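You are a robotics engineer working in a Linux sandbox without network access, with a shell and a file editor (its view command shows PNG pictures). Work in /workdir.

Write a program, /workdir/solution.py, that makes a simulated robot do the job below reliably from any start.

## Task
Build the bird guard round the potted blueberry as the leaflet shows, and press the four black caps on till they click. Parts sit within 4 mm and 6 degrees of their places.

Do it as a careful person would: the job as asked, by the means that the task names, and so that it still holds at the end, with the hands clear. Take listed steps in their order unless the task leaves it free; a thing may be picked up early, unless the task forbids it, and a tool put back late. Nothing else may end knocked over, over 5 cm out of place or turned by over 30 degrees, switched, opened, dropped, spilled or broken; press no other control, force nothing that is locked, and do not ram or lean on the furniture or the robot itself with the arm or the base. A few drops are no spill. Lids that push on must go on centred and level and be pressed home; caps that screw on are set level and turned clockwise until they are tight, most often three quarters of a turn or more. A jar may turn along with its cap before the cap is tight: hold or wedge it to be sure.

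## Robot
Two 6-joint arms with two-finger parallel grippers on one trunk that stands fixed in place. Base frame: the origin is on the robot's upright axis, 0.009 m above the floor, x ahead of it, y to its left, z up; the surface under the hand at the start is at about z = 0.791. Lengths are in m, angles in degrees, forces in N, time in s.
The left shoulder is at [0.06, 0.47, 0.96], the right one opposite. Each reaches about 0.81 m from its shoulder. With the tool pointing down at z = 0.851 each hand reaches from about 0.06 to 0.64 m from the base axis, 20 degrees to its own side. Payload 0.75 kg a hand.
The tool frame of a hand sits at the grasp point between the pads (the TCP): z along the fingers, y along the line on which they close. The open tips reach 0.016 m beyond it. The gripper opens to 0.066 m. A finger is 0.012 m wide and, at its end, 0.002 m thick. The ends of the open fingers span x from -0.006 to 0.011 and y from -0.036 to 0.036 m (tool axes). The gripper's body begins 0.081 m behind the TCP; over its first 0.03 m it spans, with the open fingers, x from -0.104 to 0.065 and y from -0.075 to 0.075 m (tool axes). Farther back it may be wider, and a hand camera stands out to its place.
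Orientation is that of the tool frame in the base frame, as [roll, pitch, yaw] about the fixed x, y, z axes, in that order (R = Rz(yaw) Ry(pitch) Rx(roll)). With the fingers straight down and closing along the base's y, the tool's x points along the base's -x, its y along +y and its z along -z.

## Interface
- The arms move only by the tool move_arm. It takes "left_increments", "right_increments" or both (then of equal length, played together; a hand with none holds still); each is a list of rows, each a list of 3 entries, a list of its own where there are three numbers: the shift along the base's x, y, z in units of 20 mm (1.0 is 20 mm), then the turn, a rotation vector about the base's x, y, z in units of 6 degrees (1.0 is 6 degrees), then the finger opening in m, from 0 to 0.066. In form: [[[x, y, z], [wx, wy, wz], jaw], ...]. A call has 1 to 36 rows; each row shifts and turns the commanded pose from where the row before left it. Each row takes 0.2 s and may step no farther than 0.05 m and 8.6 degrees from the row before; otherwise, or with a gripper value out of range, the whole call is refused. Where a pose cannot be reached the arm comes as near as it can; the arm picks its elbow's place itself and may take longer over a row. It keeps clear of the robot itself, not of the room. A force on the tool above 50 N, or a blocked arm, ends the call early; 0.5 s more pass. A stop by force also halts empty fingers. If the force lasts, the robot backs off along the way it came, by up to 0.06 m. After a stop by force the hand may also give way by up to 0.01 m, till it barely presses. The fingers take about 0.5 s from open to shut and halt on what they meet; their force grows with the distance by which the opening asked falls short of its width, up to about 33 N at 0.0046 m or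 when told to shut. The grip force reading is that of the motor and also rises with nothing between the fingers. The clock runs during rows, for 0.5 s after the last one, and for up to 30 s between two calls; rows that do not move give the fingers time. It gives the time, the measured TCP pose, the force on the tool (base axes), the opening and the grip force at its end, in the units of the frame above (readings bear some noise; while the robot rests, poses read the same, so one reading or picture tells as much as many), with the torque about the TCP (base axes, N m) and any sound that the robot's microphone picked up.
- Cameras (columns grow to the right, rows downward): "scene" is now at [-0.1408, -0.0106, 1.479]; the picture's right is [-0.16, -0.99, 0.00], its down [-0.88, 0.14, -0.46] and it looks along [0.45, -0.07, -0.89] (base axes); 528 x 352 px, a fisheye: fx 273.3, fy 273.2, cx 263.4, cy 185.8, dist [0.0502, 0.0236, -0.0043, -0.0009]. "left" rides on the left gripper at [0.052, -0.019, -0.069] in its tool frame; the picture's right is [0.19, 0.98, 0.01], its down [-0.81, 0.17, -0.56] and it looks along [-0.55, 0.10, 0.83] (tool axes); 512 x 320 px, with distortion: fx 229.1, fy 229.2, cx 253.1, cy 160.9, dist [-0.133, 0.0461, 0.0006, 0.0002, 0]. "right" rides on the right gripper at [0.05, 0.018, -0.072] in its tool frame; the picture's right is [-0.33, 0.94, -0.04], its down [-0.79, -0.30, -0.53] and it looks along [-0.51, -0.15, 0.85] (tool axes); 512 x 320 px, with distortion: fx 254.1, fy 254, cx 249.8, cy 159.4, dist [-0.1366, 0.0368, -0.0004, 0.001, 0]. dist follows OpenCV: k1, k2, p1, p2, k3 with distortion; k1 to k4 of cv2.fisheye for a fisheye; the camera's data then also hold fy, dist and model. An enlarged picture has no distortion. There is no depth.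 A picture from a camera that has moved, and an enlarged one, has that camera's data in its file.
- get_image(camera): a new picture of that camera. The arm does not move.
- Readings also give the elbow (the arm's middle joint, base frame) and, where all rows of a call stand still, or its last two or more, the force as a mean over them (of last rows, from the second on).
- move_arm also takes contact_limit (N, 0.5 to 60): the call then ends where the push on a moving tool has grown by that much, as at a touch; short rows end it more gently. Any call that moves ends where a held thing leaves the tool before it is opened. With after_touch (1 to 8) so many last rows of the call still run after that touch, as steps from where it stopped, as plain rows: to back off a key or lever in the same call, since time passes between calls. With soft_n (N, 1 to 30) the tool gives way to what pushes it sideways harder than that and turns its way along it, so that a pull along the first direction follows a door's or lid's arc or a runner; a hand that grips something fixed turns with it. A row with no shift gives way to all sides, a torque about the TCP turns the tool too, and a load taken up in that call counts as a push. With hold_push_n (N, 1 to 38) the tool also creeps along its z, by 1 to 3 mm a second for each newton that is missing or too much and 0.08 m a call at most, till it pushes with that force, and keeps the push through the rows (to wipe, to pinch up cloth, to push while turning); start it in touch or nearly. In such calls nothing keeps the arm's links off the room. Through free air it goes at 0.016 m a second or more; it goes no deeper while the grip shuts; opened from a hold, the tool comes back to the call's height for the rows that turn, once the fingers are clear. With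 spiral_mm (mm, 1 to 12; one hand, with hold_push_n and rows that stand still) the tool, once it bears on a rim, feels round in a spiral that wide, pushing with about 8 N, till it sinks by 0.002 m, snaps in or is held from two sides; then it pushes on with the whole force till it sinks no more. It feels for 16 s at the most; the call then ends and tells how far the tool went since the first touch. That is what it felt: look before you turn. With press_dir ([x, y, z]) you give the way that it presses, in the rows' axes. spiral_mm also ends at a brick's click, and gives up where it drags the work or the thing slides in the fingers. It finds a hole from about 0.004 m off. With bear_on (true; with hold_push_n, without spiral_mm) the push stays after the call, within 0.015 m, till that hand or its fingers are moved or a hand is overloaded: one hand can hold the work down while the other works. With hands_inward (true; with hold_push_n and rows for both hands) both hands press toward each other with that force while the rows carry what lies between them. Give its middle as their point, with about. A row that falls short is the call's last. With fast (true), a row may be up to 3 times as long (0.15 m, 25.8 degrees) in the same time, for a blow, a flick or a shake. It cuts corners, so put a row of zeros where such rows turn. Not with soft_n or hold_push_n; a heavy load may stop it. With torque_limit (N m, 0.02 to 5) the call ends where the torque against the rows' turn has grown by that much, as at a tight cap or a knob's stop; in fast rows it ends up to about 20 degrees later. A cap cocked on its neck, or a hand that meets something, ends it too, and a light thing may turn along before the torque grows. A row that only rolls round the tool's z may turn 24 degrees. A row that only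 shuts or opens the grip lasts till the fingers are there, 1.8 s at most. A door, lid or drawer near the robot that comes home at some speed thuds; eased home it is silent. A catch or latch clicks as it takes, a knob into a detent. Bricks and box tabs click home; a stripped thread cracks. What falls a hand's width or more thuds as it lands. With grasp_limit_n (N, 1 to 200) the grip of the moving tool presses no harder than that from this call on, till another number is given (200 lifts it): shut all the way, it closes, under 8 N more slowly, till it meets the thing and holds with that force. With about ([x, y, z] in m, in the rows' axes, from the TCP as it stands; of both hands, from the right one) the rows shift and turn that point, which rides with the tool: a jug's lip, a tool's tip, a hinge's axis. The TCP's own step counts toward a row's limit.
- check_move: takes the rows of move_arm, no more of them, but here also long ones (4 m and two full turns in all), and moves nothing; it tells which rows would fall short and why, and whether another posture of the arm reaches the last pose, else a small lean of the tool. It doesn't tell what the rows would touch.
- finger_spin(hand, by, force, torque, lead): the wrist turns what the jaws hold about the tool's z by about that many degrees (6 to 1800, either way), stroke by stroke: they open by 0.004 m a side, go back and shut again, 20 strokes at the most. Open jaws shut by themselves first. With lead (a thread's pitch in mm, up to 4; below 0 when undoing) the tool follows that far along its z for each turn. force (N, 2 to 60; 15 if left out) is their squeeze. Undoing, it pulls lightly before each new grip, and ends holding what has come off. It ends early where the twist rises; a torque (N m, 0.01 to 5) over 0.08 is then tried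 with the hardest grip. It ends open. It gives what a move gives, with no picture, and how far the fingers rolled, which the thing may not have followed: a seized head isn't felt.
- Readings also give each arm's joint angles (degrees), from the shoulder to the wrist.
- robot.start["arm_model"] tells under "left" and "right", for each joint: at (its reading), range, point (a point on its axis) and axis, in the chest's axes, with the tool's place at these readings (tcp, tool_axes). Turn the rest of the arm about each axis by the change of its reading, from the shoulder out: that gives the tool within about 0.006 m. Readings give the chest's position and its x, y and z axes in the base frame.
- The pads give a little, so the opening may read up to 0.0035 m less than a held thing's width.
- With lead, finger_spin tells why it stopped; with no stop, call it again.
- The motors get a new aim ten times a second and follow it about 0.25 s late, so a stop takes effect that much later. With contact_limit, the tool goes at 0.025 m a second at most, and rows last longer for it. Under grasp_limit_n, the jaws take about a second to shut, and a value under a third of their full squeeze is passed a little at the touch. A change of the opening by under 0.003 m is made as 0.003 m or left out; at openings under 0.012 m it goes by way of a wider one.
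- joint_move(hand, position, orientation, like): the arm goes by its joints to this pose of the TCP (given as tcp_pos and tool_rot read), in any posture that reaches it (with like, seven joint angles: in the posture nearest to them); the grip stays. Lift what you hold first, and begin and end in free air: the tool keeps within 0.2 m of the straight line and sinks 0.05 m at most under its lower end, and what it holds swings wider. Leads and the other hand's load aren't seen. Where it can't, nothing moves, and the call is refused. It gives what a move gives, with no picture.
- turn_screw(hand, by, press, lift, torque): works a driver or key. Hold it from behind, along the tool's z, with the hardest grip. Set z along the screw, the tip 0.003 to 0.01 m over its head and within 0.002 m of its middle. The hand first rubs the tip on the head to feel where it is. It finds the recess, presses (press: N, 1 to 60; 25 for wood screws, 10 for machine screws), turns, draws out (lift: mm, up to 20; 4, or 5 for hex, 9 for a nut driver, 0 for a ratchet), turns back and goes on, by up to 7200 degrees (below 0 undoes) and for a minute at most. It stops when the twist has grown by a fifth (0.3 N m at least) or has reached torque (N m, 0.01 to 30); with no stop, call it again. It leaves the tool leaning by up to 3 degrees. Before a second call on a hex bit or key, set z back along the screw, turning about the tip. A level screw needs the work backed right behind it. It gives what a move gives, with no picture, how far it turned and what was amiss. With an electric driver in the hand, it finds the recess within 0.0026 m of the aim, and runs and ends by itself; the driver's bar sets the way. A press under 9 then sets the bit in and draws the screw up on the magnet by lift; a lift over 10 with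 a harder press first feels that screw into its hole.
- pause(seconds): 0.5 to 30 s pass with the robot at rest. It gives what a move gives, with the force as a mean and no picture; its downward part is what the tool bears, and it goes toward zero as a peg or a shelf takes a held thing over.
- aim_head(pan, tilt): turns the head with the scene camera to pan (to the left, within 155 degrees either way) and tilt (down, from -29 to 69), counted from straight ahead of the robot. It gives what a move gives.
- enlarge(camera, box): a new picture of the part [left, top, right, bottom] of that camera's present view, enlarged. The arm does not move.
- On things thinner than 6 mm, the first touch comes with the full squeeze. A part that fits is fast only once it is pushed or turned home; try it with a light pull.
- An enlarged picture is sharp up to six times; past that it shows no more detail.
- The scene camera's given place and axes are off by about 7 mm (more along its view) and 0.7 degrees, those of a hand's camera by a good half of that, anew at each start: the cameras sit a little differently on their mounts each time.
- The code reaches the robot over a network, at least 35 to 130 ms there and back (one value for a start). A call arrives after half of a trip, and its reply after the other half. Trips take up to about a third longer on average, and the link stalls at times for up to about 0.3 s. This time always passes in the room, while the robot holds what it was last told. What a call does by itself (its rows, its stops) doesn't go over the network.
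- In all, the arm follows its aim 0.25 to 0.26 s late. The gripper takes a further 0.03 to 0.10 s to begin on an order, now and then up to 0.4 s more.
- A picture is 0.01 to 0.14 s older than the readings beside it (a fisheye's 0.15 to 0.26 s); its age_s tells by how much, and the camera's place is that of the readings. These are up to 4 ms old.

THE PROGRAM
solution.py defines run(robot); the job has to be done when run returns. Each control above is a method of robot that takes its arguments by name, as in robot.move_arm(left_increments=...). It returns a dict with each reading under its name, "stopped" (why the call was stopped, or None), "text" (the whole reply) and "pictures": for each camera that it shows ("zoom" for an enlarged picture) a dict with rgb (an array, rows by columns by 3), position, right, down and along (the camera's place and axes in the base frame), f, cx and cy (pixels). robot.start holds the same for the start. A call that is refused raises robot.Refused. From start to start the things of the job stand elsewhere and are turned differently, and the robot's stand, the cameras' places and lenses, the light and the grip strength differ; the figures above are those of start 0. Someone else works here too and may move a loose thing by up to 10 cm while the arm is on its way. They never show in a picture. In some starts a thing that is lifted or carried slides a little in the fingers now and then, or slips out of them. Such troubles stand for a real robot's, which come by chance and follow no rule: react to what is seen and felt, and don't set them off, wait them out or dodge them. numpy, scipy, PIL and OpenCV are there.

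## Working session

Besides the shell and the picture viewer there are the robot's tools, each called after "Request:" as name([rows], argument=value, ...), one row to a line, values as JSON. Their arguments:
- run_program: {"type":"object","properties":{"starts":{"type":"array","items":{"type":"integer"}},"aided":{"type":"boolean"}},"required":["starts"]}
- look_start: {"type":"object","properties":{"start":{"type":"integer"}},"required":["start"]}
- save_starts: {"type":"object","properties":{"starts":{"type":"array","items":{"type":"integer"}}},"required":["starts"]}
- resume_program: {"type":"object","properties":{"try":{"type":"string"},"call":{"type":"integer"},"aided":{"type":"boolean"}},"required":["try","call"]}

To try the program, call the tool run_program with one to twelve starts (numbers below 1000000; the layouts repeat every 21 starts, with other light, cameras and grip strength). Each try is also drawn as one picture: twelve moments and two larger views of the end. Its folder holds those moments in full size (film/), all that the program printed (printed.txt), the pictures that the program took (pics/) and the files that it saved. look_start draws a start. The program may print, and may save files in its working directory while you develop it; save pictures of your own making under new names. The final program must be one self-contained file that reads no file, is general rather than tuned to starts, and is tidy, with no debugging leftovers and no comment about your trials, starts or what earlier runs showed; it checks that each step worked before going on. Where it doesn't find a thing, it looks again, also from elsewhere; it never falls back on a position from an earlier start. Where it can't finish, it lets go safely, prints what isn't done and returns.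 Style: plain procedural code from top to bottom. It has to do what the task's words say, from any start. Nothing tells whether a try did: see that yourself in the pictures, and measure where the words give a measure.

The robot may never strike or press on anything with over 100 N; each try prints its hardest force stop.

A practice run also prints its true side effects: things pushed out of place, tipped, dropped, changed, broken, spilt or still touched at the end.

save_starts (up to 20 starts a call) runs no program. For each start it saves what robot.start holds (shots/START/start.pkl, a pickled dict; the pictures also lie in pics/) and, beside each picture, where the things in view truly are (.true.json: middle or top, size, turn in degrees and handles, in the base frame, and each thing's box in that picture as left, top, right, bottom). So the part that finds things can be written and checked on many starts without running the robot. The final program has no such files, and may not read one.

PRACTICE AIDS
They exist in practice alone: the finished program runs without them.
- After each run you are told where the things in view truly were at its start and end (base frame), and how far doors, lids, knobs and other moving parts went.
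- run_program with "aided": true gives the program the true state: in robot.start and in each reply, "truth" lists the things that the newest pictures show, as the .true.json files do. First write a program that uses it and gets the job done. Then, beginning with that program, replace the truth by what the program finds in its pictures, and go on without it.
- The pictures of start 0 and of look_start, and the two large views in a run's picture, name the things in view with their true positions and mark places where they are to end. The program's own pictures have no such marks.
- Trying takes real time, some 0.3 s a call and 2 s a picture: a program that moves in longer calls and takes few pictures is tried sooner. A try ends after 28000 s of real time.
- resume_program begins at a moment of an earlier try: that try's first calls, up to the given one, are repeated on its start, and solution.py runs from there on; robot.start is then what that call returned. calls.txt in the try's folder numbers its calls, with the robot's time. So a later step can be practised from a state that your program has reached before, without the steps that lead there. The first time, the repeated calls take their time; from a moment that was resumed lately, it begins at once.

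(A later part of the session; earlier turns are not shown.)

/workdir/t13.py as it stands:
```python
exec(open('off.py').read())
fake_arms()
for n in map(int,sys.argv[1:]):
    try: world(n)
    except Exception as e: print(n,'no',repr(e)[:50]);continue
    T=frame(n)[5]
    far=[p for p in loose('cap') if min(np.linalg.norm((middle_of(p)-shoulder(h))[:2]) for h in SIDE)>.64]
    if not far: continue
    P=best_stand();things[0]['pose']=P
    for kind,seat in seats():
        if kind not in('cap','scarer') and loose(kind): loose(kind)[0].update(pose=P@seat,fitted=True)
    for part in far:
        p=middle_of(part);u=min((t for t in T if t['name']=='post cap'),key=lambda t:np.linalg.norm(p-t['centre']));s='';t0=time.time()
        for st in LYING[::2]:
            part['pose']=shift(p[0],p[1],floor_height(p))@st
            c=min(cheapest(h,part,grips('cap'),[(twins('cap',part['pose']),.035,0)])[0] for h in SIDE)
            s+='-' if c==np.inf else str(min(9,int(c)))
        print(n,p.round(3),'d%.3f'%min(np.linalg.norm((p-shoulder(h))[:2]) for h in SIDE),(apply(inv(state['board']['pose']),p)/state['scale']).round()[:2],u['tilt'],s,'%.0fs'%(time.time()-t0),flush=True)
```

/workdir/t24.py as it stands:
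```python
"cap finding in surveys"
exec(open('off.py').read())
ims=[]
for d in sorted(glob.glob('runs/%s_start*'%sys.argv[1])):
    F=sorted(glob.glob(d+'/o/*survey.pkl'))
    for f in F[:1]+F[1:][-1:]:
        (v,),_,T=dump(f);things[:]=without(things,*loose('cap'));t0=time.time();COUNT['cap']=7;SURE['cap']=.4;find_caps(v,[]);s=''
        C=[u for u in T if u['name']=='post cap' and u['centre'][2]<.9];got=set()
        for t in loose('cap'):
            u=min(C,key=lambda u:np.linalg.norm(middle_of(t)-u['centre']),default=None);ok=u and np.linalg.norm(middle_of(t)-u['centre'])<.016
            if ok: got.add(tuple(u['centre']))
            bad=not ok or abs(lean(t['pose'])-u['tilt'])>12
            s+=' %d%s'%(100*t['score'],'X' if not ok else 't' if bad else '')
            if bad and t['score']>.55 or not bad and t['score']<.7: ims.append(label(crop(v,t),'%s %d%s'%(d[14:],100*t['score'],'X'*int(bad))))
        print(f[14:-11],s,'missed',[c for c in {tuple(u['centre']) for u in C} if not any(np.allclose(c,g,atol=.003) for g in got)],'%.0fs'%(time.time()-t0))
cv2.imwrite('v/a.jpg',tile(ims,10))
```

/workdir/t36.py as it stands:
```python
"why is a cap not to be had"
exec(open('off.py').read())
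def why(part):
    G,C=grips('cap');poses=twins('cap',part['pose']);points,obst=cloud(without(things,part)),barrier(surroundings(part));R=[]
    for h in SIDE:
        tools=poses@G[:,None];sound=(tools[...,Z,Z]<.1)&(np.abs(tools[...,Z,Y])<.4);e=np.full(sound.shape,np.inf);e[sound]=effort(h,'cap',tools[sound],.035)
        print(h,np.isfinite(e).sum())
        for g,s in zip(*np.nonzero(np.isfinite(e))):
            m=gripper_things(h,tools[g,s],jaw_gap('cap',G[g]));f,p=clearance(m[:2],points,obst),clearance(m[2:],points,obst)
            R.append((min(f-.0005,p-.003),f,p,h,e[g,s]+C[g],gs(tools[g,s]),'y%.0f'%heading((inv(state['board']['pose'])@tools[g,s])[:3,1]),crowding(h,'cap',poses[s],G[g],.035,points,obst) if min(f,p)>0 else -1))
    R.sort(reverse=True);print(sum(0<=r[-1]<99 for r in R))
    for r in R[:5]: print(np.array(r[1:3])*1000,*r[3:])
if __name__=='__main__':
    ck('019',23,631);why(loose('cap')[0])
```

```bash
cd /workdir && cat src/a_geometry.py && cat src/d_motion.py
```

```text
"""Build the bird guard round the potted blueberry.

The parts are found by matching the edges of their known shapes to the pictures. The guard's base
serves as a gauge for the errors of the arms and cameras. Then each part is fetched, measured in the
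hand, seated and checked, in the leaflet's order.

Lengths are in m, joint angles in degrees, and a pose is a 4 x 4 matrix in the robot's base frame.
"""
from contextlib import suppress

import cv2
import numpy as np
from scipy.optimize import least_squares
from scipy.spatial import ConvexHull
from scipy.spatial.transform import Rotation

X, Y, Z = 0, 1, 2
SIDE = {'left': 1, 'right': -1}
OTHER = {'left': 'right', 'right': 'left'}

state = {}   # the robot, its latest readings and what is known of the room
arms = {}    # per hand: its commanded pose, its calibration and the part that it holds
shapes = {}  # per kind of thing: its edges and convex solids
things = []  # all that stands in the work space, each with its kind and pose
chance = np.random.default_rng(0)


class Setback(Exception):
    """A step did not work."""


# ---------------------------------------------------------------- geometry

def unit(v):
    return v / (np.linalg.norm(v, axis=-1, keepdims=True) + 1e-12)


def shift(x=0.0, y=0.0, z=0.0):
    T = np.zeros(np.broadcast(x, y, z).shape + (4, 4)) + np.eye(4)
    T[..., X, 3], T[..., Y, 3], T[..., Z, 3] = x, y, z
    return T


def turn(axis, degrees):
    a = np.radians(degrees)
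    i, j = (axis + 1) % 3, (axis + 2) % 3
    T = np.zeros(np.shape(a) + (4, 4)) + np.eye(4)
    T[..., i, i] = T[..., j, j] = np.cos(a)
    T[..., j, i] = np.sin(a)
    T[..., i, j] = -np.sin(a)
    return T


def inv(T):
    return np.linalg.inv(T)


def apply(T, points):
    return np.asarray(points) @ T[:3, :3].T + T[:3, 3]


def nudge(T, step):
    """T shifted by step[:3] and turned about its own origin by the rotation vector step[3:]."""
    U = T.copy()
    U[:3, 3] += step[:3]
    U[:3, :3] = cv2.Rodrigues(np.array(step[3:6], float))[0] @ T[:3, :3]
    return U


def between(A, B):
    """The step that nudges A onto B."""
    return np.r_[B[:3, 3] - A[:3, 3], Rotation.from_matrix(B[:3, :3] @ A[:3, :3].T).as_rotvec()]


def heading(v):
    return np.degrees(np.arctan2(v[Y], v[X]))


def lean(T):
    return np.degrees(np.arccos(np.clip(T[..., Z, Z], -1, 1)))


def upright(T):
    return shift(*T[:3, 3]) @ turn(Z, heading(T[:3, X]))


def grid(*axes):
    return [a.ravel() for a in np.meshgrid(*axes, indexing='ij')]


def span(reach, step):
    n = int(round(reach / step))
    return step * np.arange(-n, n + 1)


# ---------------------------------------------------------------- arm kinematics

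UPPER_ARM, ELBOW_OFFSET, FOREARM, HAND = 0.3, 0.06, 0.3, 0.1997


def shoulder(hand):
    return np.array([0.06, 0.47 * SIDE[hand], 0.96])


def links(hand, q):
    """The frames of the upper arm, forearm, wrist and tool."""
    s = -SIDE[hand]
    q = np.transpose(q)
    upper = arms[hand]['shoulder'] @ turn(Z, s * q[0]) @ turn(Y, q[1])
    fore = upper @ shift(ELBOW_OFFSET, 0, UPPER_ARM) @ turn(Y, q[2] - 90)
    wrist = fore @ shift(FOREARM) @ turn(X, s * q[3]) @ turn(Y, q[4])
    return upper, fore, wrist, wrist @ turn(X, s * q[5]) @ shift(HAND) @ turn(Y, 90)


def forward(hand, q):
    return links(hand, q)[3]


def inverse(hand, T):
    """Joint angles for tool poses, with the elbow up and the wrist bent down."""
    s = -SIDE[hand]
    T = inv(arms[hand]['shoulder']) @ T
    w = T[..., :3, 3] - HAND * T[..., :3, Z]
    a, b = np.hypot(ELBOW_OFFSET, UPPER_ARM), FOREARM
    d = np.clip(np.linalg.norm(w, axis=-1), 0.02, a + b - 1e-6)
    kink = np.degrees(np.arctan2(ELBOW_OFFSET, UPPER_ARM))
    bearing = np.degrees(np.arctan2(w[..., Y], w[..., X]))
    rise = np.arctan2(w[..., Z], np.hypot(w[..., X], w[..., Y]))
    q2 = 90 - kink - np.degrees(rise + np.arccos((a * a + d * d - b * b) / (2 * a * d)))
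    q3 = 180 + kink - np.degrees(np.arccos((a * a + b * b - d * d) / (2 * a * b)))
    M = turn(Y, 90 - q2 - q3) @ turn(Z, -bearing) @ T @ turn(Y, -90)
    q4 = np.degrees(np.arctan2(M[..., 1, 0], -M[..., 2, 0]))
    q5 = np.degrees(np.arccos(np.clip(M[..., 0, 0], -1, 1)))
    q6 = np.degrees(np.arctan2(M[..., 0, 1], M[..., 0, 2]))
    return np.stack([s * bearing, q2, q3, s * q4, q5, s * q6], -1)


def strain(q):
    """0 for an easy posture, about 1 near a limit or a singularity, infinite beyond."""
    low, easy_low = np.array([[-100, -80, 23, -165, 13, -165], [-90, -60, 58, -120, 32, -135]])
    high, easy_high = np.array([[120, 68, 160, 165, 118, 165], [100, 58, 140, 120, 103, 135]])
    excess = np.maximum(0, np.maximum((easy_low - q) / (easy_low - low), (q - easy_high) / (high - easy_high)))
    return np.where(excess.max(-1) > 1, np.inf, (excess ** 2).sum(-1))


def joint_axes(hand, q):
    """For each joint a point on its axis, and that axis."""
    s = -SIDE[hand]
    upper, fore, wrist, _ = links(hand, q)
    points = np.array([T[:3, 3] for T in (upper, upper, fore, wrist, wrist, wrist)])
    return points, np.array([[0, 0, s], upper[:3, Y], fore[:3, Y], s * fore[:3, X], wrist[:3, Y], s * wrist[:3, X]])


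def gravity_torques(hand, q):
    upper, fore, _, tool = links(hand, q)
    points, axes = joint_axes(hand, q)
    torques = np.zeros(6)
    for joints, mass, centre in ((2, 0.8, apply(upper, [0.02, 0, 0.2])), (3, 0.73, apply(fore, [0.19, 0, 0])),
                                 (6, 0.72, apply(tool, [-0.02, 0, -0.105]))):
        lever = centre - points[:joints]
        torques[:joints] += 9.81 * mass * (lever[:, X] * axes[:joints, Y] - lever[:, Y] * axes[:joints, X])
    return torques
# ---------------------------------------------------------------- driving the arms

OPEN = 0.066
REST = np.array([0, -42, 92, 0, 100, 0.0])
SAG = np.array([0, 0.18, 0.12, 0.7, 0.4, 0])  # degrees that a joint hangs below its command per N m
GIVE = np.array([0, 0.21, 0.22, 0.7, 0.5, 0])  # and that its command must lead it per N m of a push


def friction(hand, q):
    """By how many degrees each joint stops short of its command."""
    return np.array([0.08, 0.15 + 0.1 * abs(gravity_torques(hand, q)[1]), 0.3, 0.15, 0.15, 0.02])


def reading_error(hand, q):
    """True joint angles less their readings."""
    return arms[hand]['offsets'] + arms[hand]['flex'] * gravity_torques(hand, q)


def read_pose(reply, hand):
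    T = shift(*reply[hand + '_tcp_pos'])
    T[:3, :3] = Rotation.from_euler('xyz', reply[hand + '_tool_rot'], degrees=True).as_matrix()
    return T


def as_read(hand):
    """Turns a pose of the truly mounted arm into one as the robot reckons it."""
    return shift(*shoulder(hand)) @ inv(arms[hand]['shoulder'])


def take_readings(reply):
    state['reply'] = reply
    for hand, arm in arms.items():
        arm['read'] = inverse(hand, inv(as_read(hand)) @ read_pose(reply, hand))
        arm['q'] = arm['read'] + reading_error(hand, arm['read'])
        arm['width'] = reply[hand + '_gripper_width']
        if arm['held']:
            arm['held']['pose'] = tool_pose(hand) @ inv(arm['grip'])


def tool_pose(hand):
    return forward(hand, arms[hand]['q'])


def resting_command(hand):
    """The joint command that would hold the arm where it is, were there no friction."""
    q = arms[hand]['read']
    return q - SAG * gravity_torques(hand, q)


def send(hand, commands, **options):
    """Move through these joint commands, a row for each."""
    arm, rows = arms[hand], []
    poses = as_read(hand) @ forward(hand, [arm['command'], *commands])
    for A, B in zip(poses, poses[1:]):
        step = between(A, B)
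        n = int(max(np.linalg.norm(step[:3]) / 0.049, np.degrees(np.linalg.norm(step[3:])) / 8.5)) + 1
        rows += [[(step[:3] / n / 0.02).tolist(), (np.degrees(step[3:]) / n / 6).tolist(), float(arm['jaw'])]] * n
    arm['command'] = commands[-1]
    for i in range(0, len(rows), 36):
        reply = state['robot'].move_arm(**{hand + '_increments': rows[i:i + 36]}, **options)
        take_readings(reply)
        state['clicks'] += any(sound in str(reply.get('heard')) for sound in ('click', 'snap'))
        if reply['stopped'] or 'out of reach' in reply['text']:
            arm['command'] = arm['read'] if reply['stopped'] else resting_command(hand)
            raise Setback(f"the {hand} arm was stopped ({reply['stopped'] or 'out of reach'})")


def drive(hand, path, free=True):
    """Follow true joint angles, allowing for sag and friction. In free air, learn from where the arm ends up."""
    arm, commands = arms[hand], []
    last = arm['q'] if free else arm['aim']
    lead = np.clip(arm['command'] - resting_command(hand), -friction(hand, last), friction(hand, last)) \
        if free else arm['lead']
    for q in path:
        moving = np.abs(q - last) > 0.06
        lead = np.where(moving, friction(hand, q) * np.sign(q - last), lead)
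        last = np.where(moving, q, last)
        read = q - reading_error(hand, q)
        commands.append(read - SAG * gravity_torques(hand, read) + lead)
    arm['aim'], arm['lead'] = path[-1], lead
    send(hand, commands)
    if free:
        arm['command'] = arm['command'] + 0.5 * np.clip(arm['q'] - path[-1], -1.5, 1.5)


def straight(hand, poses, step):
    """Joint angles along straight lines from the first tool pose through the others."""
    way = []
    for A, B in zip(poses, poses[1:]):
        d = between(A, B)
        n = int(max(np.linalg.norm(d[:3]), 0.15 * np.linalg.norm(d[3:])) / step) + 1
        way += [nudge(A, d * (i + 1) / n) for i in range(n)]
    path = inverse(hand, np.array(way))
    if path[:, 2].min() < 17 or path[:, 4].min() < 6 or np.abs(np.diff([arms[hand]['q'], *path], axis=0)).max() > 60:
        raise Setback(f'the {hand} arm cannot go straight there')
    return path


def glide(hand, *poses, step=0.008):
    drive(hand, straight(hand, [tool_pose(hand), *poses], step))


def feel(hand, *poses, step=0.003):
    """Glide on from the last aim while in touch with something."""
    drive(hand, straight(hand, [forward(hand, arms[hand]['aim']), *poses], step), free=False)


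def settle(hand, pose, within, point=(0, 0, 0), height=0.002):
    """Correct the tool's pose till this point of it is within that distance sideways and that height."""
    for _ in range(5):
        miss = apply(tool_pose(hand), point) - apply(pose, point)
        if np.linalg.norm(miss[:2]) < within and abs(miss[Z]) < height \
                and np.linalg.norm(between(tool_pose(hand), pose)[3:]) < 0.005 + 10 * within:
            return
        glide(hand, shift(z=miss[Z] * (abs(miss[Z]) < height)) @ pose)


def set_jaw(hand, opening, **options):
    arms[hand]['jaw'] = min(opening, OPEN)
    send(hand, [arms[hand]['command']], **options)


# ---------------------------------------------------------------- keeping clear

def gripper_things(hand, tool, opening):
    finger = shift(y=opening / 2)
    return [{'kind': kind, 'pose': pose, 'hand': hand} for kind, pose in
            (('finger', tool @ finger), ('finger', tool @ np.diag([1, -1, 1, 1]) @ finger), (hand, tool))]


def arm_things(hand, q=None, opening=None):
    _, fore, _, tool = links(hand, arms[hand]['q'] if q is None else q)
    return gripper_things(hand, tool, arms[hand]['width'] if opening is None else opening) \
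        + [{'kind': 'forearm', 'pose': fore, 'hand': hand}]


def cloud(group):
    return np.vstack([body(t) for t in group])


def barrier(group):
    return (np.array([middle_of(t) for t in group], np.float32),
            np.array([shapes[t['kind']]['radius'] for t in group]), [walls([t]) for t in group])


def surroundings(*left_out):
    return without(things, *left_out) + state['room']


def gap(points, obstacles, enough=0.03):
    """The least distance from the points to a barrier, or enough if it is more."""
    middles, radii, solids = obstacles
    points = np.float32(points)
    near = (points ** 2).sum(1)[:, None] - 2 * points @ middles.T + (middles ** 2).sum(1) < (radii + enough) ** 2
    for i in np.flatnonzero(near.any(0)):
        planes, first = solids[i]
        distances = points[near[:, i]] @ planes[:, :3].T + planes[:, 3]
        enough = min(enough, np.maximum.reduceat(distances, first, axis=1).min())
    return enough


def stride(hand, a, b):
    """Roughly how far the hand travels between two postures."""
    poses = forward(hand, np.linspace(a, b, 5))
    marks = poses[:, :3] @ np.array([[0, 0, 0, 1], [0.25, 0, 0, 1], [0, 0.25, 0, 1], [0, 0, -0.25, 1]]).T
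    return np.linalg.norm(np.diff(marks, axis=0), axis=1).sum(0).max() + 1e-6


def levelled(hand, q):
    """The posture, changed so that a held plant stays upright."""
    arm = arms[hand]
    if not arm['held'] or arm['held']['kind'] != 'plant':
        return q
    tool = forward(hand, q)
    up = (tool @ inv(arm['grip']))[:3, Z]
    return inverse(hand, nudge(tool, [0, 0, 0, *unit(np.cross(up, [0, 0, 1])) * np.arccos(min(up[Z], 1))]))


def branch(hand, q, toward, boldness):
    """A random posture near this one, but higher."""
    if chance.random() < 0.4:
        return inverse(hand, shift(*chance.uniform(0, 0.2 * boldness) * chance.normal([0, 0, 1], 0.4)) @ forward(hand, q))
    q = q + chance.uniform(0, boldness, 6) * (toward - q)
    up = chance.uniform(0, 50 * boldness)
    bend = up * chance.uniform(-0.2, 1.5)
    return q + [0, -up, bend, 0, (up - bend) * np.cos(np.radians(q[3])), 0]


def route(hand, goal):
    """Postures that lead to the goal clear of everything, or None."""
    arm = arms[hand]
    held, start = arm['held'], arm['q']
    obstacles = barrier(surroundings(held) + arm_things(OTHER[hand]))

    def room(q):
        level = levelled(hand, q)
        moving = arm_things(hand, level, max(arm['width'], arm['jaw']))
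        if held:
            moving.append({'kind': held['kind'], 'pose': moving[2]['pose'] @ inv(arm['grip'])})
        return gap(cloud(moving), obstacles) if np.abs(level - q).max() < 8 or strain(level) < 0.9 else -1

    ends = [(forward(hand, q)[:3, 3], room(q) - 0.002) for q in (start, goal)]

    def clear(a, b):
        for q in chance.permutation(np.linspace(a, b, int(stride(hand, a, b) / 0.015) + 2)):
            tcp = forward(hand, q)[:3, 3]
            if room(q) < min(margin, *(free + 6 * margin * np.linalg.norm(tcp - end) for end, free in ends)):
                return False
        return True

    trees = [[start]], [[goal]]
    for attempt in range(1200 * (ends[1][1] > -0.004)):
        margin = 0.02 - 0.012 * attempt / 1200
        own, others = trees[attempt % 2], trees[1 - attempt % 2]
        way = own[int(len(own) * chance.random() ** 2)]
        if attempt:
            way = way + [branch(hand, way[-1], others[0][0], min(1, 0.2 + attempt / 200))]
            if strain(way[-1]) == np.inf or not clear(*way[-2:]):
                continue
            own.append(way)
        onward = min(others, key=lambda other: np.abs((other[-1] - way[-1]) * [1, 3, 2, 1, 1, 0.5]).sum())
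        if clear(way[-1], onward[-1]):
            way = (way + onward[::-1])[::1 - 2 * (attempt % 2)]
            for i in [*range(1, len(way) - 1)] * 3:
                tighter = (way[i - 1] + 2 * way[i] + way[i + 1]) / 4
                if clear(way[i - 1], tighter) and clear(tighter, way[i + 1]):
                    way[i] = tighter
            return way
    return None


def travel(hand, goal, opening=None):
    """Go to a posture by a clear way; the other arm makes room if need be."""
    arm, other = arms[hand], OTHER[hand]
    if opening is not None:
        arm['jaw'] = opening
    way = route(hand, goal)
    if way is None and goal is not REST and not arms[other]['held']:
        rest(other)
        way = route(hand, goal)
    if way is None:
        raise Setback(f'the {hand} arm finds no clear way')
    reached = np.cumsum([0] + [stride(hand, a, b) for a, b in zip(way, way[1:])])
    rows = int(reached[-1] / (0.026 if arm['held'] else 0.034)) + 3
    pace = np.minimum(np.minimum(np.arange(rows) + 1, np.arange(rows, 0, -1)), 3)
    progress = np.cumsum(pace) / pace.sum() * reached[-1]
    path = np.transpose([np.interp(progress, reached, joint) for joint in np.transpose(way)])
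    drive(hand, [levelled(hand, q) for q in path])


def rest(hand):
    if np.abs(arms[hand]['q'] - REST).max() > 8:
        travel(hand, REST)


def viewpoints(hand, target, headings, tilts, distances, rolls=(0,)):
    """Postures in which the hand's camera sees the target past the fingers."""
    mount = arms[hand]['mount']
    bearing, tilt, distance, roll = grid(headings, tilts, distances, rolls)
    sight = shift(*target) @ turn(Z, bearing) @ turn(Y, 180 - tilt) @ turn(Z, roll) @ shift(z=-distance)
    postures = inverse(hand, sight @ turn(Y, lean(mount) - 15) @ shift(*-mount[:3, 3]))
    return postures[strain(postures) < 0.5]


def look(points, cameras=('scene', 'left', 'right'), margin=0.015):
    """Enlarged views of the points from those cameras that see enough of them."""
    views = []
    for camera in cameras:
        eye = camera_pose(camera)[:3, 3]
        if np.mean(hidden(eye, points, blockers())) < 0.94 \
                and (camera == 'scene' or np.linalg.norm(points.mean(0) - eye) < 0.5):
            views.append(snap(camera, points[~hidden(eye, points, arm_things('left') + arm_things('right'))], margin))
    return [view for view in views if view]


def blockers(*left_out):
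    return without(things, *left_out) + arm_things('left') + arm_things('right')
```

```bash
cd /workdir && cat src/e_survey.py
```

```text
# ---------------------------------------------------------------- finding the parts

COLOUR = {'base': 'green', 'panel': 'green', 'roof': 'green', 'saucer': 'red', 'scarer': 'red',
          'plant': 'black', 'cap': 'black', 'post': 'grey'}
FLAT = 'board', 'base', 'roof'  # things that a part can lie on
FALLEN = {'post': [90], 'cap': [83], 'scarer': [70]}  # how far a part tilts when it lies on its side
COUNT = {'post': 4, 'panel': 4, 'cap': 4}
SURE = {'base': 0.5, 'saucer': 0.55, 'plant': 0.5, 'post': 0.45, 'panel': 0.45, 'roof': 0.45, 'cap': 0.5, 'scarer': 0.4}
FOLD = {'base': 90, 'post': 90, 'roof': 90, 'panel': 180, 'scarer': 60}  # the turn after which a part looks the same


def colour_mask(view, colour):
    """From 0 to 1, how well each pixel has that colour, with the bench taken as white."""
    image = cv2.blur(view['image'], (3, 3))
    r, g, b = cv2.split(np.log(image / view['white']))
    light, hue = (r + g + b) / 3, np.maximum(abs(r - g), abs(b - g))
    fits = {'green': lambda: (g - r - 0.04) / 0.1,
            'red': lambda: (r - g - 0.16) / 0.1,
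            'grey': lambda: np.minimum((0.14 - hue) / 0.06, (-0.4 - light) / 0.3),
            'black': lambda: np.minimum((0.2 - hue) / 0.08, (-0.8 - light) / 0.3)}
    return np.clip(fits[colour](), 0, 1)


def silhouette(view, group):
    mask = np.zeros(view['image'].shape[:2], np.uint8)
    for thing in group:
        for corners in shapes[thing['kind']]['corners']:
            pixels = np.clip(project(view, apply(thing['pose'], corners)), -9999, 9999)
            cv2.fillConvexPoly(mask, cv2.convexHull(np.int32(pixels.round())), 1)
    return mask


def coloured_field(view, kind, known):
    """The edge field near pixels of that kind's colour, less what the known things account for."""
    mask = colour_mask(view, COLOUR[kind]) * (1 - cv2.dilate(silhouette(view, known), np.ones((3, 3))))
    mask = cv2.dilate(cv2.erode(mask, np.ones((3, 3))), np.ones((11, 11)))
    return edge_field(view, 3) * mask[..., None]


def likeness(view, pose, hiding):
    """Up to 1, how exactly a cap's outline lies on edges, and how much darker the picture is inside it than outside."""
    cap = {'kind': 'cap', 'pose': pose}
    _, _, miss, weight = edge_equations(view, cap, hiding, 2)
    pixels, normals, _ = draw_edges(view, pose, outline(view, 'cap', pose))
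    sides = np.float32([pixels + 3 * normals, pixels - 3 * normals])
    rim = np.diff(cv2.remap(silhouette(view, [cap]), sides, None, cv2.INTER_NEAREST).astype(int), axis=0)
    light = np.log(colours_at(view, sides)) @ [2, 0, -1]
    darker = -(rim * np.clip(np.diff(light, axis=0) / 0.2, -1, 1)).sum() / (np.abs(rim).sum() + 1)
    return 0.7 * np.sum(np.sign(weight) * np.exp(-np.square(miss))) / max(len(miss), 25) + 0.3 * darker


def sweep(view, field, kind, batches, count):
    """The likeliest of many poses, which come in batches that are turned alike."""
    found, scores = [np.zeros((0, 4, 4))], [[]]
    for poses in filter(len, batches):
        typical = shift(*(poses[:, :3, 3].mean(0) - poses[len(poses) // 2, :3, 3])) @ poses[len(poses) // 2]
        edges = chance.permutation(outline(view, kind, typical))
        for samples, keep in ((28, len(poses) // 15 + 20), (250, 20)):
            score = agreement(view, field, edges[:samples], typical, poses) / (len(edges[:samples]) + 20)
            best = np.argsort(-score)[:keep]
            poses, score = poses[best], score[best]
        found.append(poses)
        scores.append(score)
    poses = np.concatenate(found)[np.argsort(-np.concatenate(scores))]
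    distinct = []
    while len(poses) and len(distinct) < count:
        distinct.append(poses[0])
        poses = poses[(np.linalg.norm(poses[:, :3, 3] - poses[0, :3, 3], axis=1) > 0.007)
                      | (np.abs(poses[:, :3, :3] - poses[0, :3, :3]).max((1, 2)) > 0.35)]
    return distinct


def mm(length):
    """A length of the kit, from its drawing."""
    return np.multiply(length, state['scale'])


def guard():
    """The base and what has been built on it."""
    return [t for t in things if t.get('fitted')]


def loose(kind):
    return [t for t in things if t['kind'] == kind and not t.get('fitted')]


def holder(part):
    return next((hand for hand, arm in arms.items() if arm['held'] is part), None)


def relief(trim=2):
    """A map in cells of 2 mm of the height of all that a part can lie on, trimmed all round by so many cells."""
    heights = np.full((900, 900), state['board']['pose'][Z, 3] - mm(BOARD_THICK), np.float32)
    solids = [apply(t['pose'], corners) for t in things for corners in shapes[t['kind']]['corners']
              if t['kind'] in FLAT and not holder(t)]
    for corners in sorted(solids, key=lambda c: c[:, Z].max()):
        cv2.fillConvexPoly(heights, cv2.convexHull(cell(corners)), corners[:, Z].max())
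    return cv2.erode(heights, np.ones((2 * trim + 1,) * 2))


def cell(points):
    return np.clip(np.int32(points[..., :2] * 500 + 450), 0, 899)


def height_at(heights, points):
    cells = cell(points)
    return heights[cells[..., Y], cells[..., X]]


def resting(kind, stance, spots, heights):
    """The poses of a part that is lowered in this stance onto these spots."""
    centred = shift(*-apply(stance, shapes[kind]['middle'])) @ stance
    points = apply(centred, shapes[kind]['skin'][::len(shapes[kind]['skin']) // 80 + 1])
    floor = height_at(heights, np.float32(spots[:, None, :2]) + np.float32(points[:, :2]))
    return shift(*spots[:, :2].T, (floor - points[:, Z]).max(1)) @ centred


def bench_spots(step):
    """A grid of places all over the board and the bench round it."""
    x, y = np.meshgrid(np.arange(-0.22, 0.3, step), np.arange(-0.47, 0.52, step))
    return apply(state['board']['pose'], np.dstack([x, y, 0 * x]))


def stances(kind):
    """The ways in which a part can stand."""
    return turn(Z, np.arange(0, FOLD.get(kind, 1), 15 if kind == 'post' else 4))


def lying(tilts, step):
    tilt, yaw = grid(tilts, np.arange(0, 360, step))
    return turn(Z, yaw) @ turn(Y, tilt)


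def find_base(view):
    spots = shift(*grid(0.5 + span(0.2, 0.005), span(0.3, 0.005), [state['board height']]))
    guesses = sweep(view, coloured_field(view, 'base', []), 'base', (spots @ turn(Z, a) for a in span(44, 4)), 3)
    return best_match([view], 'base', guesses, leeway(8, 8, 0.3, 2), [])


def find_board(view):
    """Find the base and the board, and level the scene camera by the board."""
    pose, score = find_base(view)
    base = {'kind': 'base', 'pose': pose, 'fitted': True}
    spots = shift(*pose[:3, 3]) @ shift(*grid(span(0.13, 0.004), span(0.13, 0.004)))
    guesses = sweep(view, edge_field(view, 3), 'board', (spots @ turn(Z, a) for a in span(16, 1)), 4)
    pose, board_score = best_match([view], 'board', guesses, leeway(3, 2, 0.4, 0.5), [base])
    if score < 0.55 or board_score < 0.3:
        raise Setback('the base was not found on its board')
    state['board'] = {'kind': 'board', 'pose': pose}
    things[:] = [base, state['board']]
    correct_head(view, upright(pose) @ inv(pose))
    base['pose'] = upright(base['pose'])
    fit([view], [([base], leeway(3, 3, 0, 1))], [])


def correct_head(view, move):
    """Move the scene camera, and along with it all that it has seen."""
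    state['head error'], view['eye'] = move @ state['head error'], move @ view['eye']
    move_group(things, move @ things[0]['pose'])
    state['room'] = [{'kind': 'stand', 'pose': np.eye(4)}, {'kind': 'bench', 'pose': state['board']['pose']}]


def dark_spots(view, count):
    """The places at which something small, round and dark grey shows most clearly."""
    spots = bench_spots(0.002)
    spots[..., Z] = height_at(relief(), spots) + mm(13)
    mask = colour_mask(view, 'grey') * (1 - silhouette(view, [t for t in blockers() if t['kind'] not in FLAT]))
    mask = cv2.remap(mask, np.float32(project(view, spots)), None, cv2.INTER_LINEAR)
    mask = cv2.morphologyEx(mask, cv2.MORPH_OPEN, cv2.getStructuringElement(cv2.MORPH_ELLIPSE, (7, 7)))
    blobs = cv2.GaussianBlur(mask, (0, 0), 5) - cv2.GaussianBlur(mask, (0, 0), 12)
    peaks = (blobs == cv2.dilate(blobs, np.ones((13, 13)))) & (blobs > 0.1)
    return list(spots[peaks][np.argsort(-blobs[peaks])[:count]])


def cap_near(view, spot, reach, hiding):
    """The best match for a cap that stands, lies or leans near this spot. It must also fill its outline."""
    eye, middle, found = view['eye'][:3, 3], shapes['cap']['middle'], []
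    spots = shift(*spot) @ shift(*grid(span(reach, 0.0015), span(reach, 0.0015)))
    for family, count, handicap in ((stances('cap'), 1, 0.02), (lying(FALLEN['cap'], 12), 6, 0),
                                    (lying([62, 108], 12), 5, 0.07)):
        for guess in sweep(view, edge_field(view, 1), 'cap', (spots @ s @ shift(*-middle) for s in family), count):
            pose, score = best_match([view], 'cap', [guess], leeway(1, 0.3, 2, 5), hiding)
            found.append((pose, 0.35 * score + 0.65 * likeness(view, pose, hiding) - handicap))
    pose, score = max(found, key=lambda result: result[1])
    along_ray = span(0.03, 0.001)[:, None] * unit(apply(pose, middle) - eye)
    points = body({'kind': 'cap', 'pose': pose}) + along_ray[:, None]
    free = (points[..., Z] > height_at(relief(), points)).all(1)
    return shift(*along_ray[free.argmin()]) @ pose, score


def has_room(kind, pose):
    """Whether a part could be there, next to the known things."""
    return gap(body({'kind': kind, 'pose': pose}), barrier(without(things, state['board']))) > -0.004 and all(
        np.linalg.norm(apply(pose, shapes[kind]['middle']) - middle_of(t)) > 0.018 for t in things if t['kind'] == kind)


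def find_caps(view, former):
    spots = [apply(pose, shapes['cap']['middle']) for pose in former] + dark_spots(view, 20)
    found = [cap_near(view, spot, 0.012, blockers()) for spot in spots]
    for pose, score in sorted(found, key=lambda result: -result[1]):
        if missing('cap') and score > SURE['cap'] + 0.1 and has_room('cap', pose):
            things.append({'kind': 'cap', 'pose': pose, 'score': score})


def missing(kind):
    return COUNT.get(kind, 1) - sum(t['kind'] == kind for t in things)


def holder_poses(kind):
    yaws = range(0, FOLD[kind], 15) if kind == 'scarer' else [0]
    return [state['board']['pose'] @ shift(*mm(at)) @ turn(Z, yaw) for at in HOLDERS.get(kind, []) for yaw in yaws]


def stands_at(part, pose):
    """Whether a part is about upright in that place, or above it."""
    miss = (part['pose'] - pose)[:3, 3]
    return np.linalg.norm(miss[:2]) < 0.015 and miss[Z] > -0.01 and lean(part['pose']) < 30


def find_parts(view, kind, former=()):
    """Find the loose parts of a kind: where they were, in the board's holders, or anywhere on the bench."""
    if kind == 'cap':
        return find_caps(view, former)
    freedom = np.diag([0.001, 0.004, 0.0005, 0, 0.02, 0.01]) if kind == 'panel' else leeway(1.5, 0.8, 0.5, 3)
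    likely = [(pose, 0) for pose in former] + [(pose, 0.1) for pose in holder_poses(kind)]
    spots, heights = bench_spots(0.004).reshape(-1, 3), relief()
    spots = spots[framed(view, spots)]
    for _ in range(missing(kind)):
        found = [(None, SURE[kind] + 0.05)]
        for guess, bonus in likely:
            if has_room(kind, guess):
                pose, score = best_match([view], kind, [guess], freedom, blockers())
                found.append((pose, score + bonus))
        for family, good in ((stances(kind), 0.72), (lying(FALLEN.get(kind, []), 4), found[0][1])):
            if max(score for _, score in found) <= good:
                field = coloured_field(view, kind, without(things, state['board']))
                for guess in sweep(view, field, kind, (resting(kind, stance, spots, heights) for stance in family), 5):
                    if has_room(kind, guess):
                        found.append(best_match([view], kind, [guess], loose_leeway(kind), blockers()))
        pose, score = max(found, key=lambda result: result[1])
        if pose is None:
            return
        things.append({'kind': kind, 'pose': pose, 'score': score})


def survey(view):
    """Find the loose parts afresh, but for those that stay out of sight behind the guard."""
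    former = [t for t in without(things, state['board'], *guard()) if not t.get('clicked')
              and (t.get('lost') or np.mean(hidden(view['eye'][:3, 3], body(t), guard())) < 0.5)]
    things[:] = without(things, *former)
    for kind in ('saucer', 'plant', 'roof', 'post', 'panel', 'scarer', 'cap'):
        find_parts(view, kind, [t['pose'] for t in former if t['kind'] == kind])


def loose_leeway(kind):
    return leeway(2.5, *{'cap': (1, 5, 8), 'post': (0.5, 0.3, 6), 'panel': (0.5, 1.5, 2)}.get(kind, (0.7, 0.3, 2)))


# ---------------------------------------------------------------- calibration

def sight_base(hand):
    """The base's pose in the frame of the hand's camera, or None."""
    base = things[0]
    view = snap(hand, body(base), 0.035)
    if view is None:
        return None
    eye = view['eye']
    ray = turn(X, 15)
    about_ray = eye @ ray @ turn(Z, span(9, 3)) @ inv(eye @ ray)
    a, b, c = grid(span(8, 0.4), span(8, 0.4), span(0.016, 0.016))
    across_ray = eye @ turn(X, a) @ turn(Y, b) @ shift(z=c) @ inv(eye)
    guesses = sweep(view, edge_field(view, 3), 'base', (across_ray @ pose for pose in about_ray @ base['pose']), 2)
    view['camera'] = 'scene'  # holds the camera still in the fit
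    seen = {'kind': 'base', 'pose': best_match([view], 'base', guesses, leeway(4, 4, 1.5, 1.5), arm_things(hand))[0]}
    fit([view], [([seen], leeway(20, 20, 5, 5))], arm_things(hand))
    return inv(eye) @ seen['pose'] if rate([view], 'base', seen['pose'][None], 1, arm_things(hand))[0] > 0.45 else None


def tour(hand, count):
    """Sight the base from postures that differ as much as they can."""
    target = middle_of(things[0])
    bearing = heading(target - shoulder(hand))
    choice = viewpoints(hand, target, bearing + span(75, 25), (15, 28, 40, 52, 62), (0.27, 0.31, 0.39, 0.47),
                        span(120, 40))
    obstacles = barrier(surroundings() + arm_things(OTHER[hand]))
    choice = np.array([q for q in choice if gap(cloud(arm_things(hand, q, OPEN)), obstacles) > 0.02])
    scaled = np.c_[choice * [2, 3, 2, 1, 1.5, 0.6], 900 * np.linalg.norm(forward(hand, choice)[:, :3, 3] - target, axis=1)]
    chosen = [chance.integers(len(choice))]
    while len(chosen) < count:
        chosen.append(np.linalg.norm(scaled[:, None] - scaled[chosen], axis=2).min(1).argmax())
    sightings = []
    while chosen:
        nearest = min(chosen, key=lambda i: stride(hand, arms[hand]['q'], choice[i]))
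        chosen.remove(nearest)
        with suppress(Setback):
            travel(hand, choice[nearest], OPEN)
            seen = sight_base(hand)
            if seen is not None:
                sightings.append((hand, arms[hand]['read'], seen))
    rest(hand)
    return sightings


def solve_calibration(sightings):
    """Set the joint offsets, flex and mounts that explain the sightings; give the base's pose and scale."""
    per_arm = np.r_[1, 1, 1, 3, 3, 4, 0, 0.08, 0.1, 0.5, 0.5, 0, [0.003] * 3, [0.005] * 6, 0.008, 0.008, 0]
    spread = np.r_[per_arm, per_arm, 0.03, 0.03, 0.03, 0.03, 0.04]

    def adopt(x):
        x = x * spread
        for (hand, arm), own in zip(arms.items(), (x[:24], x[24:48])):
            arm.update(offsets=own[:6], flex=own[6:12], mount=nudge(arm['given mount'], own[12:18]),
                       shoulder=nudge(shift(*shoulder(hand)), own[18:]))
        return nudge(things[0]['pose'], [*x[48:51], 0, 0, x[51]]), 1 + x[52]

    def misses(x):
        base, growth = adopt(x)
        rows = []
        for hand, q, seen in sightings:
            eye = forward(hand, q + reading_error(hand, q)) @ arms[hand]['mount']
            rows.append(between(base, eye @ shift(*(growth - 1) * seen[:3, 3]) @ seen) / np.repeat([0.0005, 0.003], 3))
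        return np.r_[np.ravel(rows), x]

    solution = least_squares(misses, least_squares(misses, np.zeros(len(spread))).x, loss='soft_l1', f_scale=2)
    if np.median(np.abs(solution.fun)) > 2:
        raise Setback('the views of the base do not agree')
    return adopt(solution.x)


def face_board():
    """Turn the head till the base shows on its board."""
    robot = state['robot']
    for pan, tilt in ((0, 45), (-7, 48), (7, 42), (0, 52)):
        robot.aim_head(pan=pan, tilt=tilt)
        take_readings(robot.pause(seconds=0.5))
        state['lens']['scene'] = robot.get_image(camera='scene')['pictures']['scene']
        with suppress(Setback):
            return find_board(overview())
    raise Setback('the base is nowhere in sight')


def calibrate():
    """Gauge both arms, all cameras and the kit's size on the base."""
    shapes['kit'] = shape(0.001, [block((-230, 300), (-450, 450), (0, 155)), block((-230, 300), (200, 450), (0, 205))],
                          step=300)
    state['room'].append({'kind': 'kit', 'pose': state['board']['pose']})
    sightings = []
    for hand in SIDE:
        own = tour(hand, 11)
        if len(own) < 8:
            own += tour(hand, 7)
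        if len(own) < 6:
            raise Setback(f'the {hand} camera does not make out the base')
        sightings += own
    pose, growth = solve_calibration(sightings)
    take_readings(state['reply'])
    draw_robot()
    draw_kit(state['scale'] * growth)
    state['board height'] = pose[Z, 3]
    view = overview()
    find_board(view)
    correct_head(view, pose @ inv(things[0]['pose']))
    state['board']['pose'][Z, 3] = pose[Z, 3]
    fit([view], [([state['board']], leeway(2, 0, 0, 0.3))], things)
    return view
```

```bash
cd /workdir && cat off.py && cat src/dev.py && cat t12.py t13.py t24.py t36.py t38.py && ls
```

```text
"offline harness"
import glob,pickle,time,sys,os
for f in sorted(glob.glob('/workdir/src/[a-z]_*.py')): exec(compile(open(f).read(),f,'exec'))
np.set_printoptions(precision=2,suppress=True,linewidth=170)
class Replay:
    def __init__(s,L): s.L=L;s.i=0
    def enlarge(s,camera,box):
        u=(box[0]+box[2])/2;v=(box[1]+box[3])/2
        return {'pictures':{'zoom':s.L[1+int(round((u-160)/102))+3*(v>180)]['pic']}}
def load(n):
    L=[l for l in pickle.load(open(f'runs/014_start{n}/log.pkl','rb')) if l['tag']!='move']
    state.update({'robot':Replay(L),'lens':{'scene':L[0]['pic']},'head error':np.eye(4)}); things.clear()
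    T=[]
    for l in L:
        for t in l['truth']:
            if not any(t['name']==o['name'] and t['centre']==o['centre'] for o in T): T.append(t)
    return T
def tile(ims,cols):
    W=max(i.shape[1] for i in ims);rows=[]
    for r in range(0,len(ims),cols):
        row=np.zeros((max(i.shape[0] for i in ims[r:r+cols]),W*cols,3),np.uint8)
        for k,i in enumerate(ims[r:r+cols]): row[:i.shape[0],k*W:k*W+i.shape[1]]=i
        rows.append(row)
    return np.vstack(rows)
def bgr(v): return np.clip(v['image'][...,::-1]-20,0,255).astype(np.uint8)
NS=[0,2,3,7,13,16,18,33]
def overlay(v,ths,blockers=(),sc=1,im=None,gain=1.3):
    if im is None: im=cv2.resize((255*(bgr(v)/255.)**(1/gain)).astype(np.uint8),None,fx=sc,fy=sc,interpolation=cv2.INTER_CUBIC)
    for t in ths:
        if not len(shapes[t['kind']]['edges']): continue
        p,n,i=draw_edges(v,t['pose'],outline(v,t['kind'],t['pose'],[b for b in blockers if b is not t]));p,n=p[i],n[i]
        if not len(p): continue
        o,w=nearest_edges(v,p,n,2)
        for a,oo,ww in zip(p,o,w): cv2.circle(im,tuple(np.round(((a+.5)*sc-.5)*8).astype(int).tolist()),7,(0,255,255) if ww>0 and abs(oo)<1 else (0,0,255),-1,cv2.LINE_AA,3)
    return im
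NAME={'base':'guard base','post':'grooved post','panel':'mesh panel','roof':'mesh roof','saucer':'little saucer','plant':'potted blueberry','scarer':'bird scarer','cap':'post cap'}
def fake_arms(n=4):
    s=pickle.load(open(f'shots/{n}/start.pkl','rb'))
    for hand in SIDE:
        mount=inv(read_pose(s,hand))@given_pose(s['pictures'][hand])
        arms[hand]={'shoulder':shift(*shoulder(hand)),'offsets':np.zeros(6),'flex':np.zeros(6),'given mount':mount,'mount':mount,'jaw':OPEN,'held':None,'q':REST.copy(),'width':OPEN}
    draw_robot()
exec(open('truth.py').read().replace('def things','def tthings').replace(' things(m)',' tthings(m)'))
def world(n):
    "things from the truth of layout n"
    c,z,yaw,k,R,T=frame(n);draw_kit(k/1000);state['board height']=z
    B=shift(*c,z)@turn(Z,yaw);state['board']={'kind':'board','pose':B@shift(-mm(37.5))}
    things[:]=[{'kind':'base','pose':B,'fitted':True},state['board']]
    state['room'] = [{'kind': 'stand', 'pose': np.eye(4)}, {'kind': 'bench', 'pose': state['board']['pose']}]
    for kind in HOLDERS:
        for x,y in HOLDERS[kind]: things.append({'kind':kind,'pose':state['board']['pose']@shift(mm(x),mm(y))})
    for kind in('saucer','plant','roof','cap'):
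        seen=[]
        for t in T:
            if t['name']==NAME[kind] and not any(np.linalg.norm(np.subtract(t['centre'],s)[:2])<.012 for s in seen) and len(seen)<COUNT.get(kind,1):
                seen.append(t['centre']);p=np.array(t['centre']);P=shift(p[0],p[1],floor_height(p))
                things.append({'kind':kind,'pose':P@(LYING[chance.integers(24)] if kind=='cap' else turn(Z,yaw))})
def gs(T): return 't%.0f h%.0f'%(180-lean(T),heading(T[:3,2]))
def ck(run,n,c):
    (s,a,t),lens,step,args=pickle.load(open(f'runs/{run}_start{n}/ck/{c}.pkl','rb'))
    state.update(s,lens=lens);arms.update(a);things[:]=t;draw_robot();draw_kit(state['scale']);return args
def dump(path):
    (s,a,t),vs,part,T=pickle.load(open(path,'rb'))
    state.update(s);arms.update(a);things[:]=t;draw_robot();draw_kit(state['scale'])
    return [dict({'white':state.get('white'),**v},image=cv2.imdecode(v['image'],1).astype(np.float32)+20) for v in vs],part,T
def md(d): return np.r_[d[:3] * 1000, np.degrees(d[3:])].round(1)
def floor_height(p): return float(height_at(relief(),np.array(p)))
def crop(v,t,r=32,sc=2):
    p=np.clip(project(v,middle_of(t)).astype(int),r,np.array(v['image'].shape[1::-1])-r);w={k:v[k] for k in('camera','f','eye')}
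    w.update(image=v['image'][p[1]-r:p[1]+r,p[0]-r:p[0]+r],centre=v['centre']-p+r);return overlay(w,[t],things,sc,gain=1.6)
def label(im,s): cv2.putText(im,s,(1,11),0,.38,(255,255,0),1,cv2.LINE_AA);return im
LYING=shift(z=.0125)@lying([83],15)@shift(z=-.0165)cat: src/dev.py: No such file or directory
```

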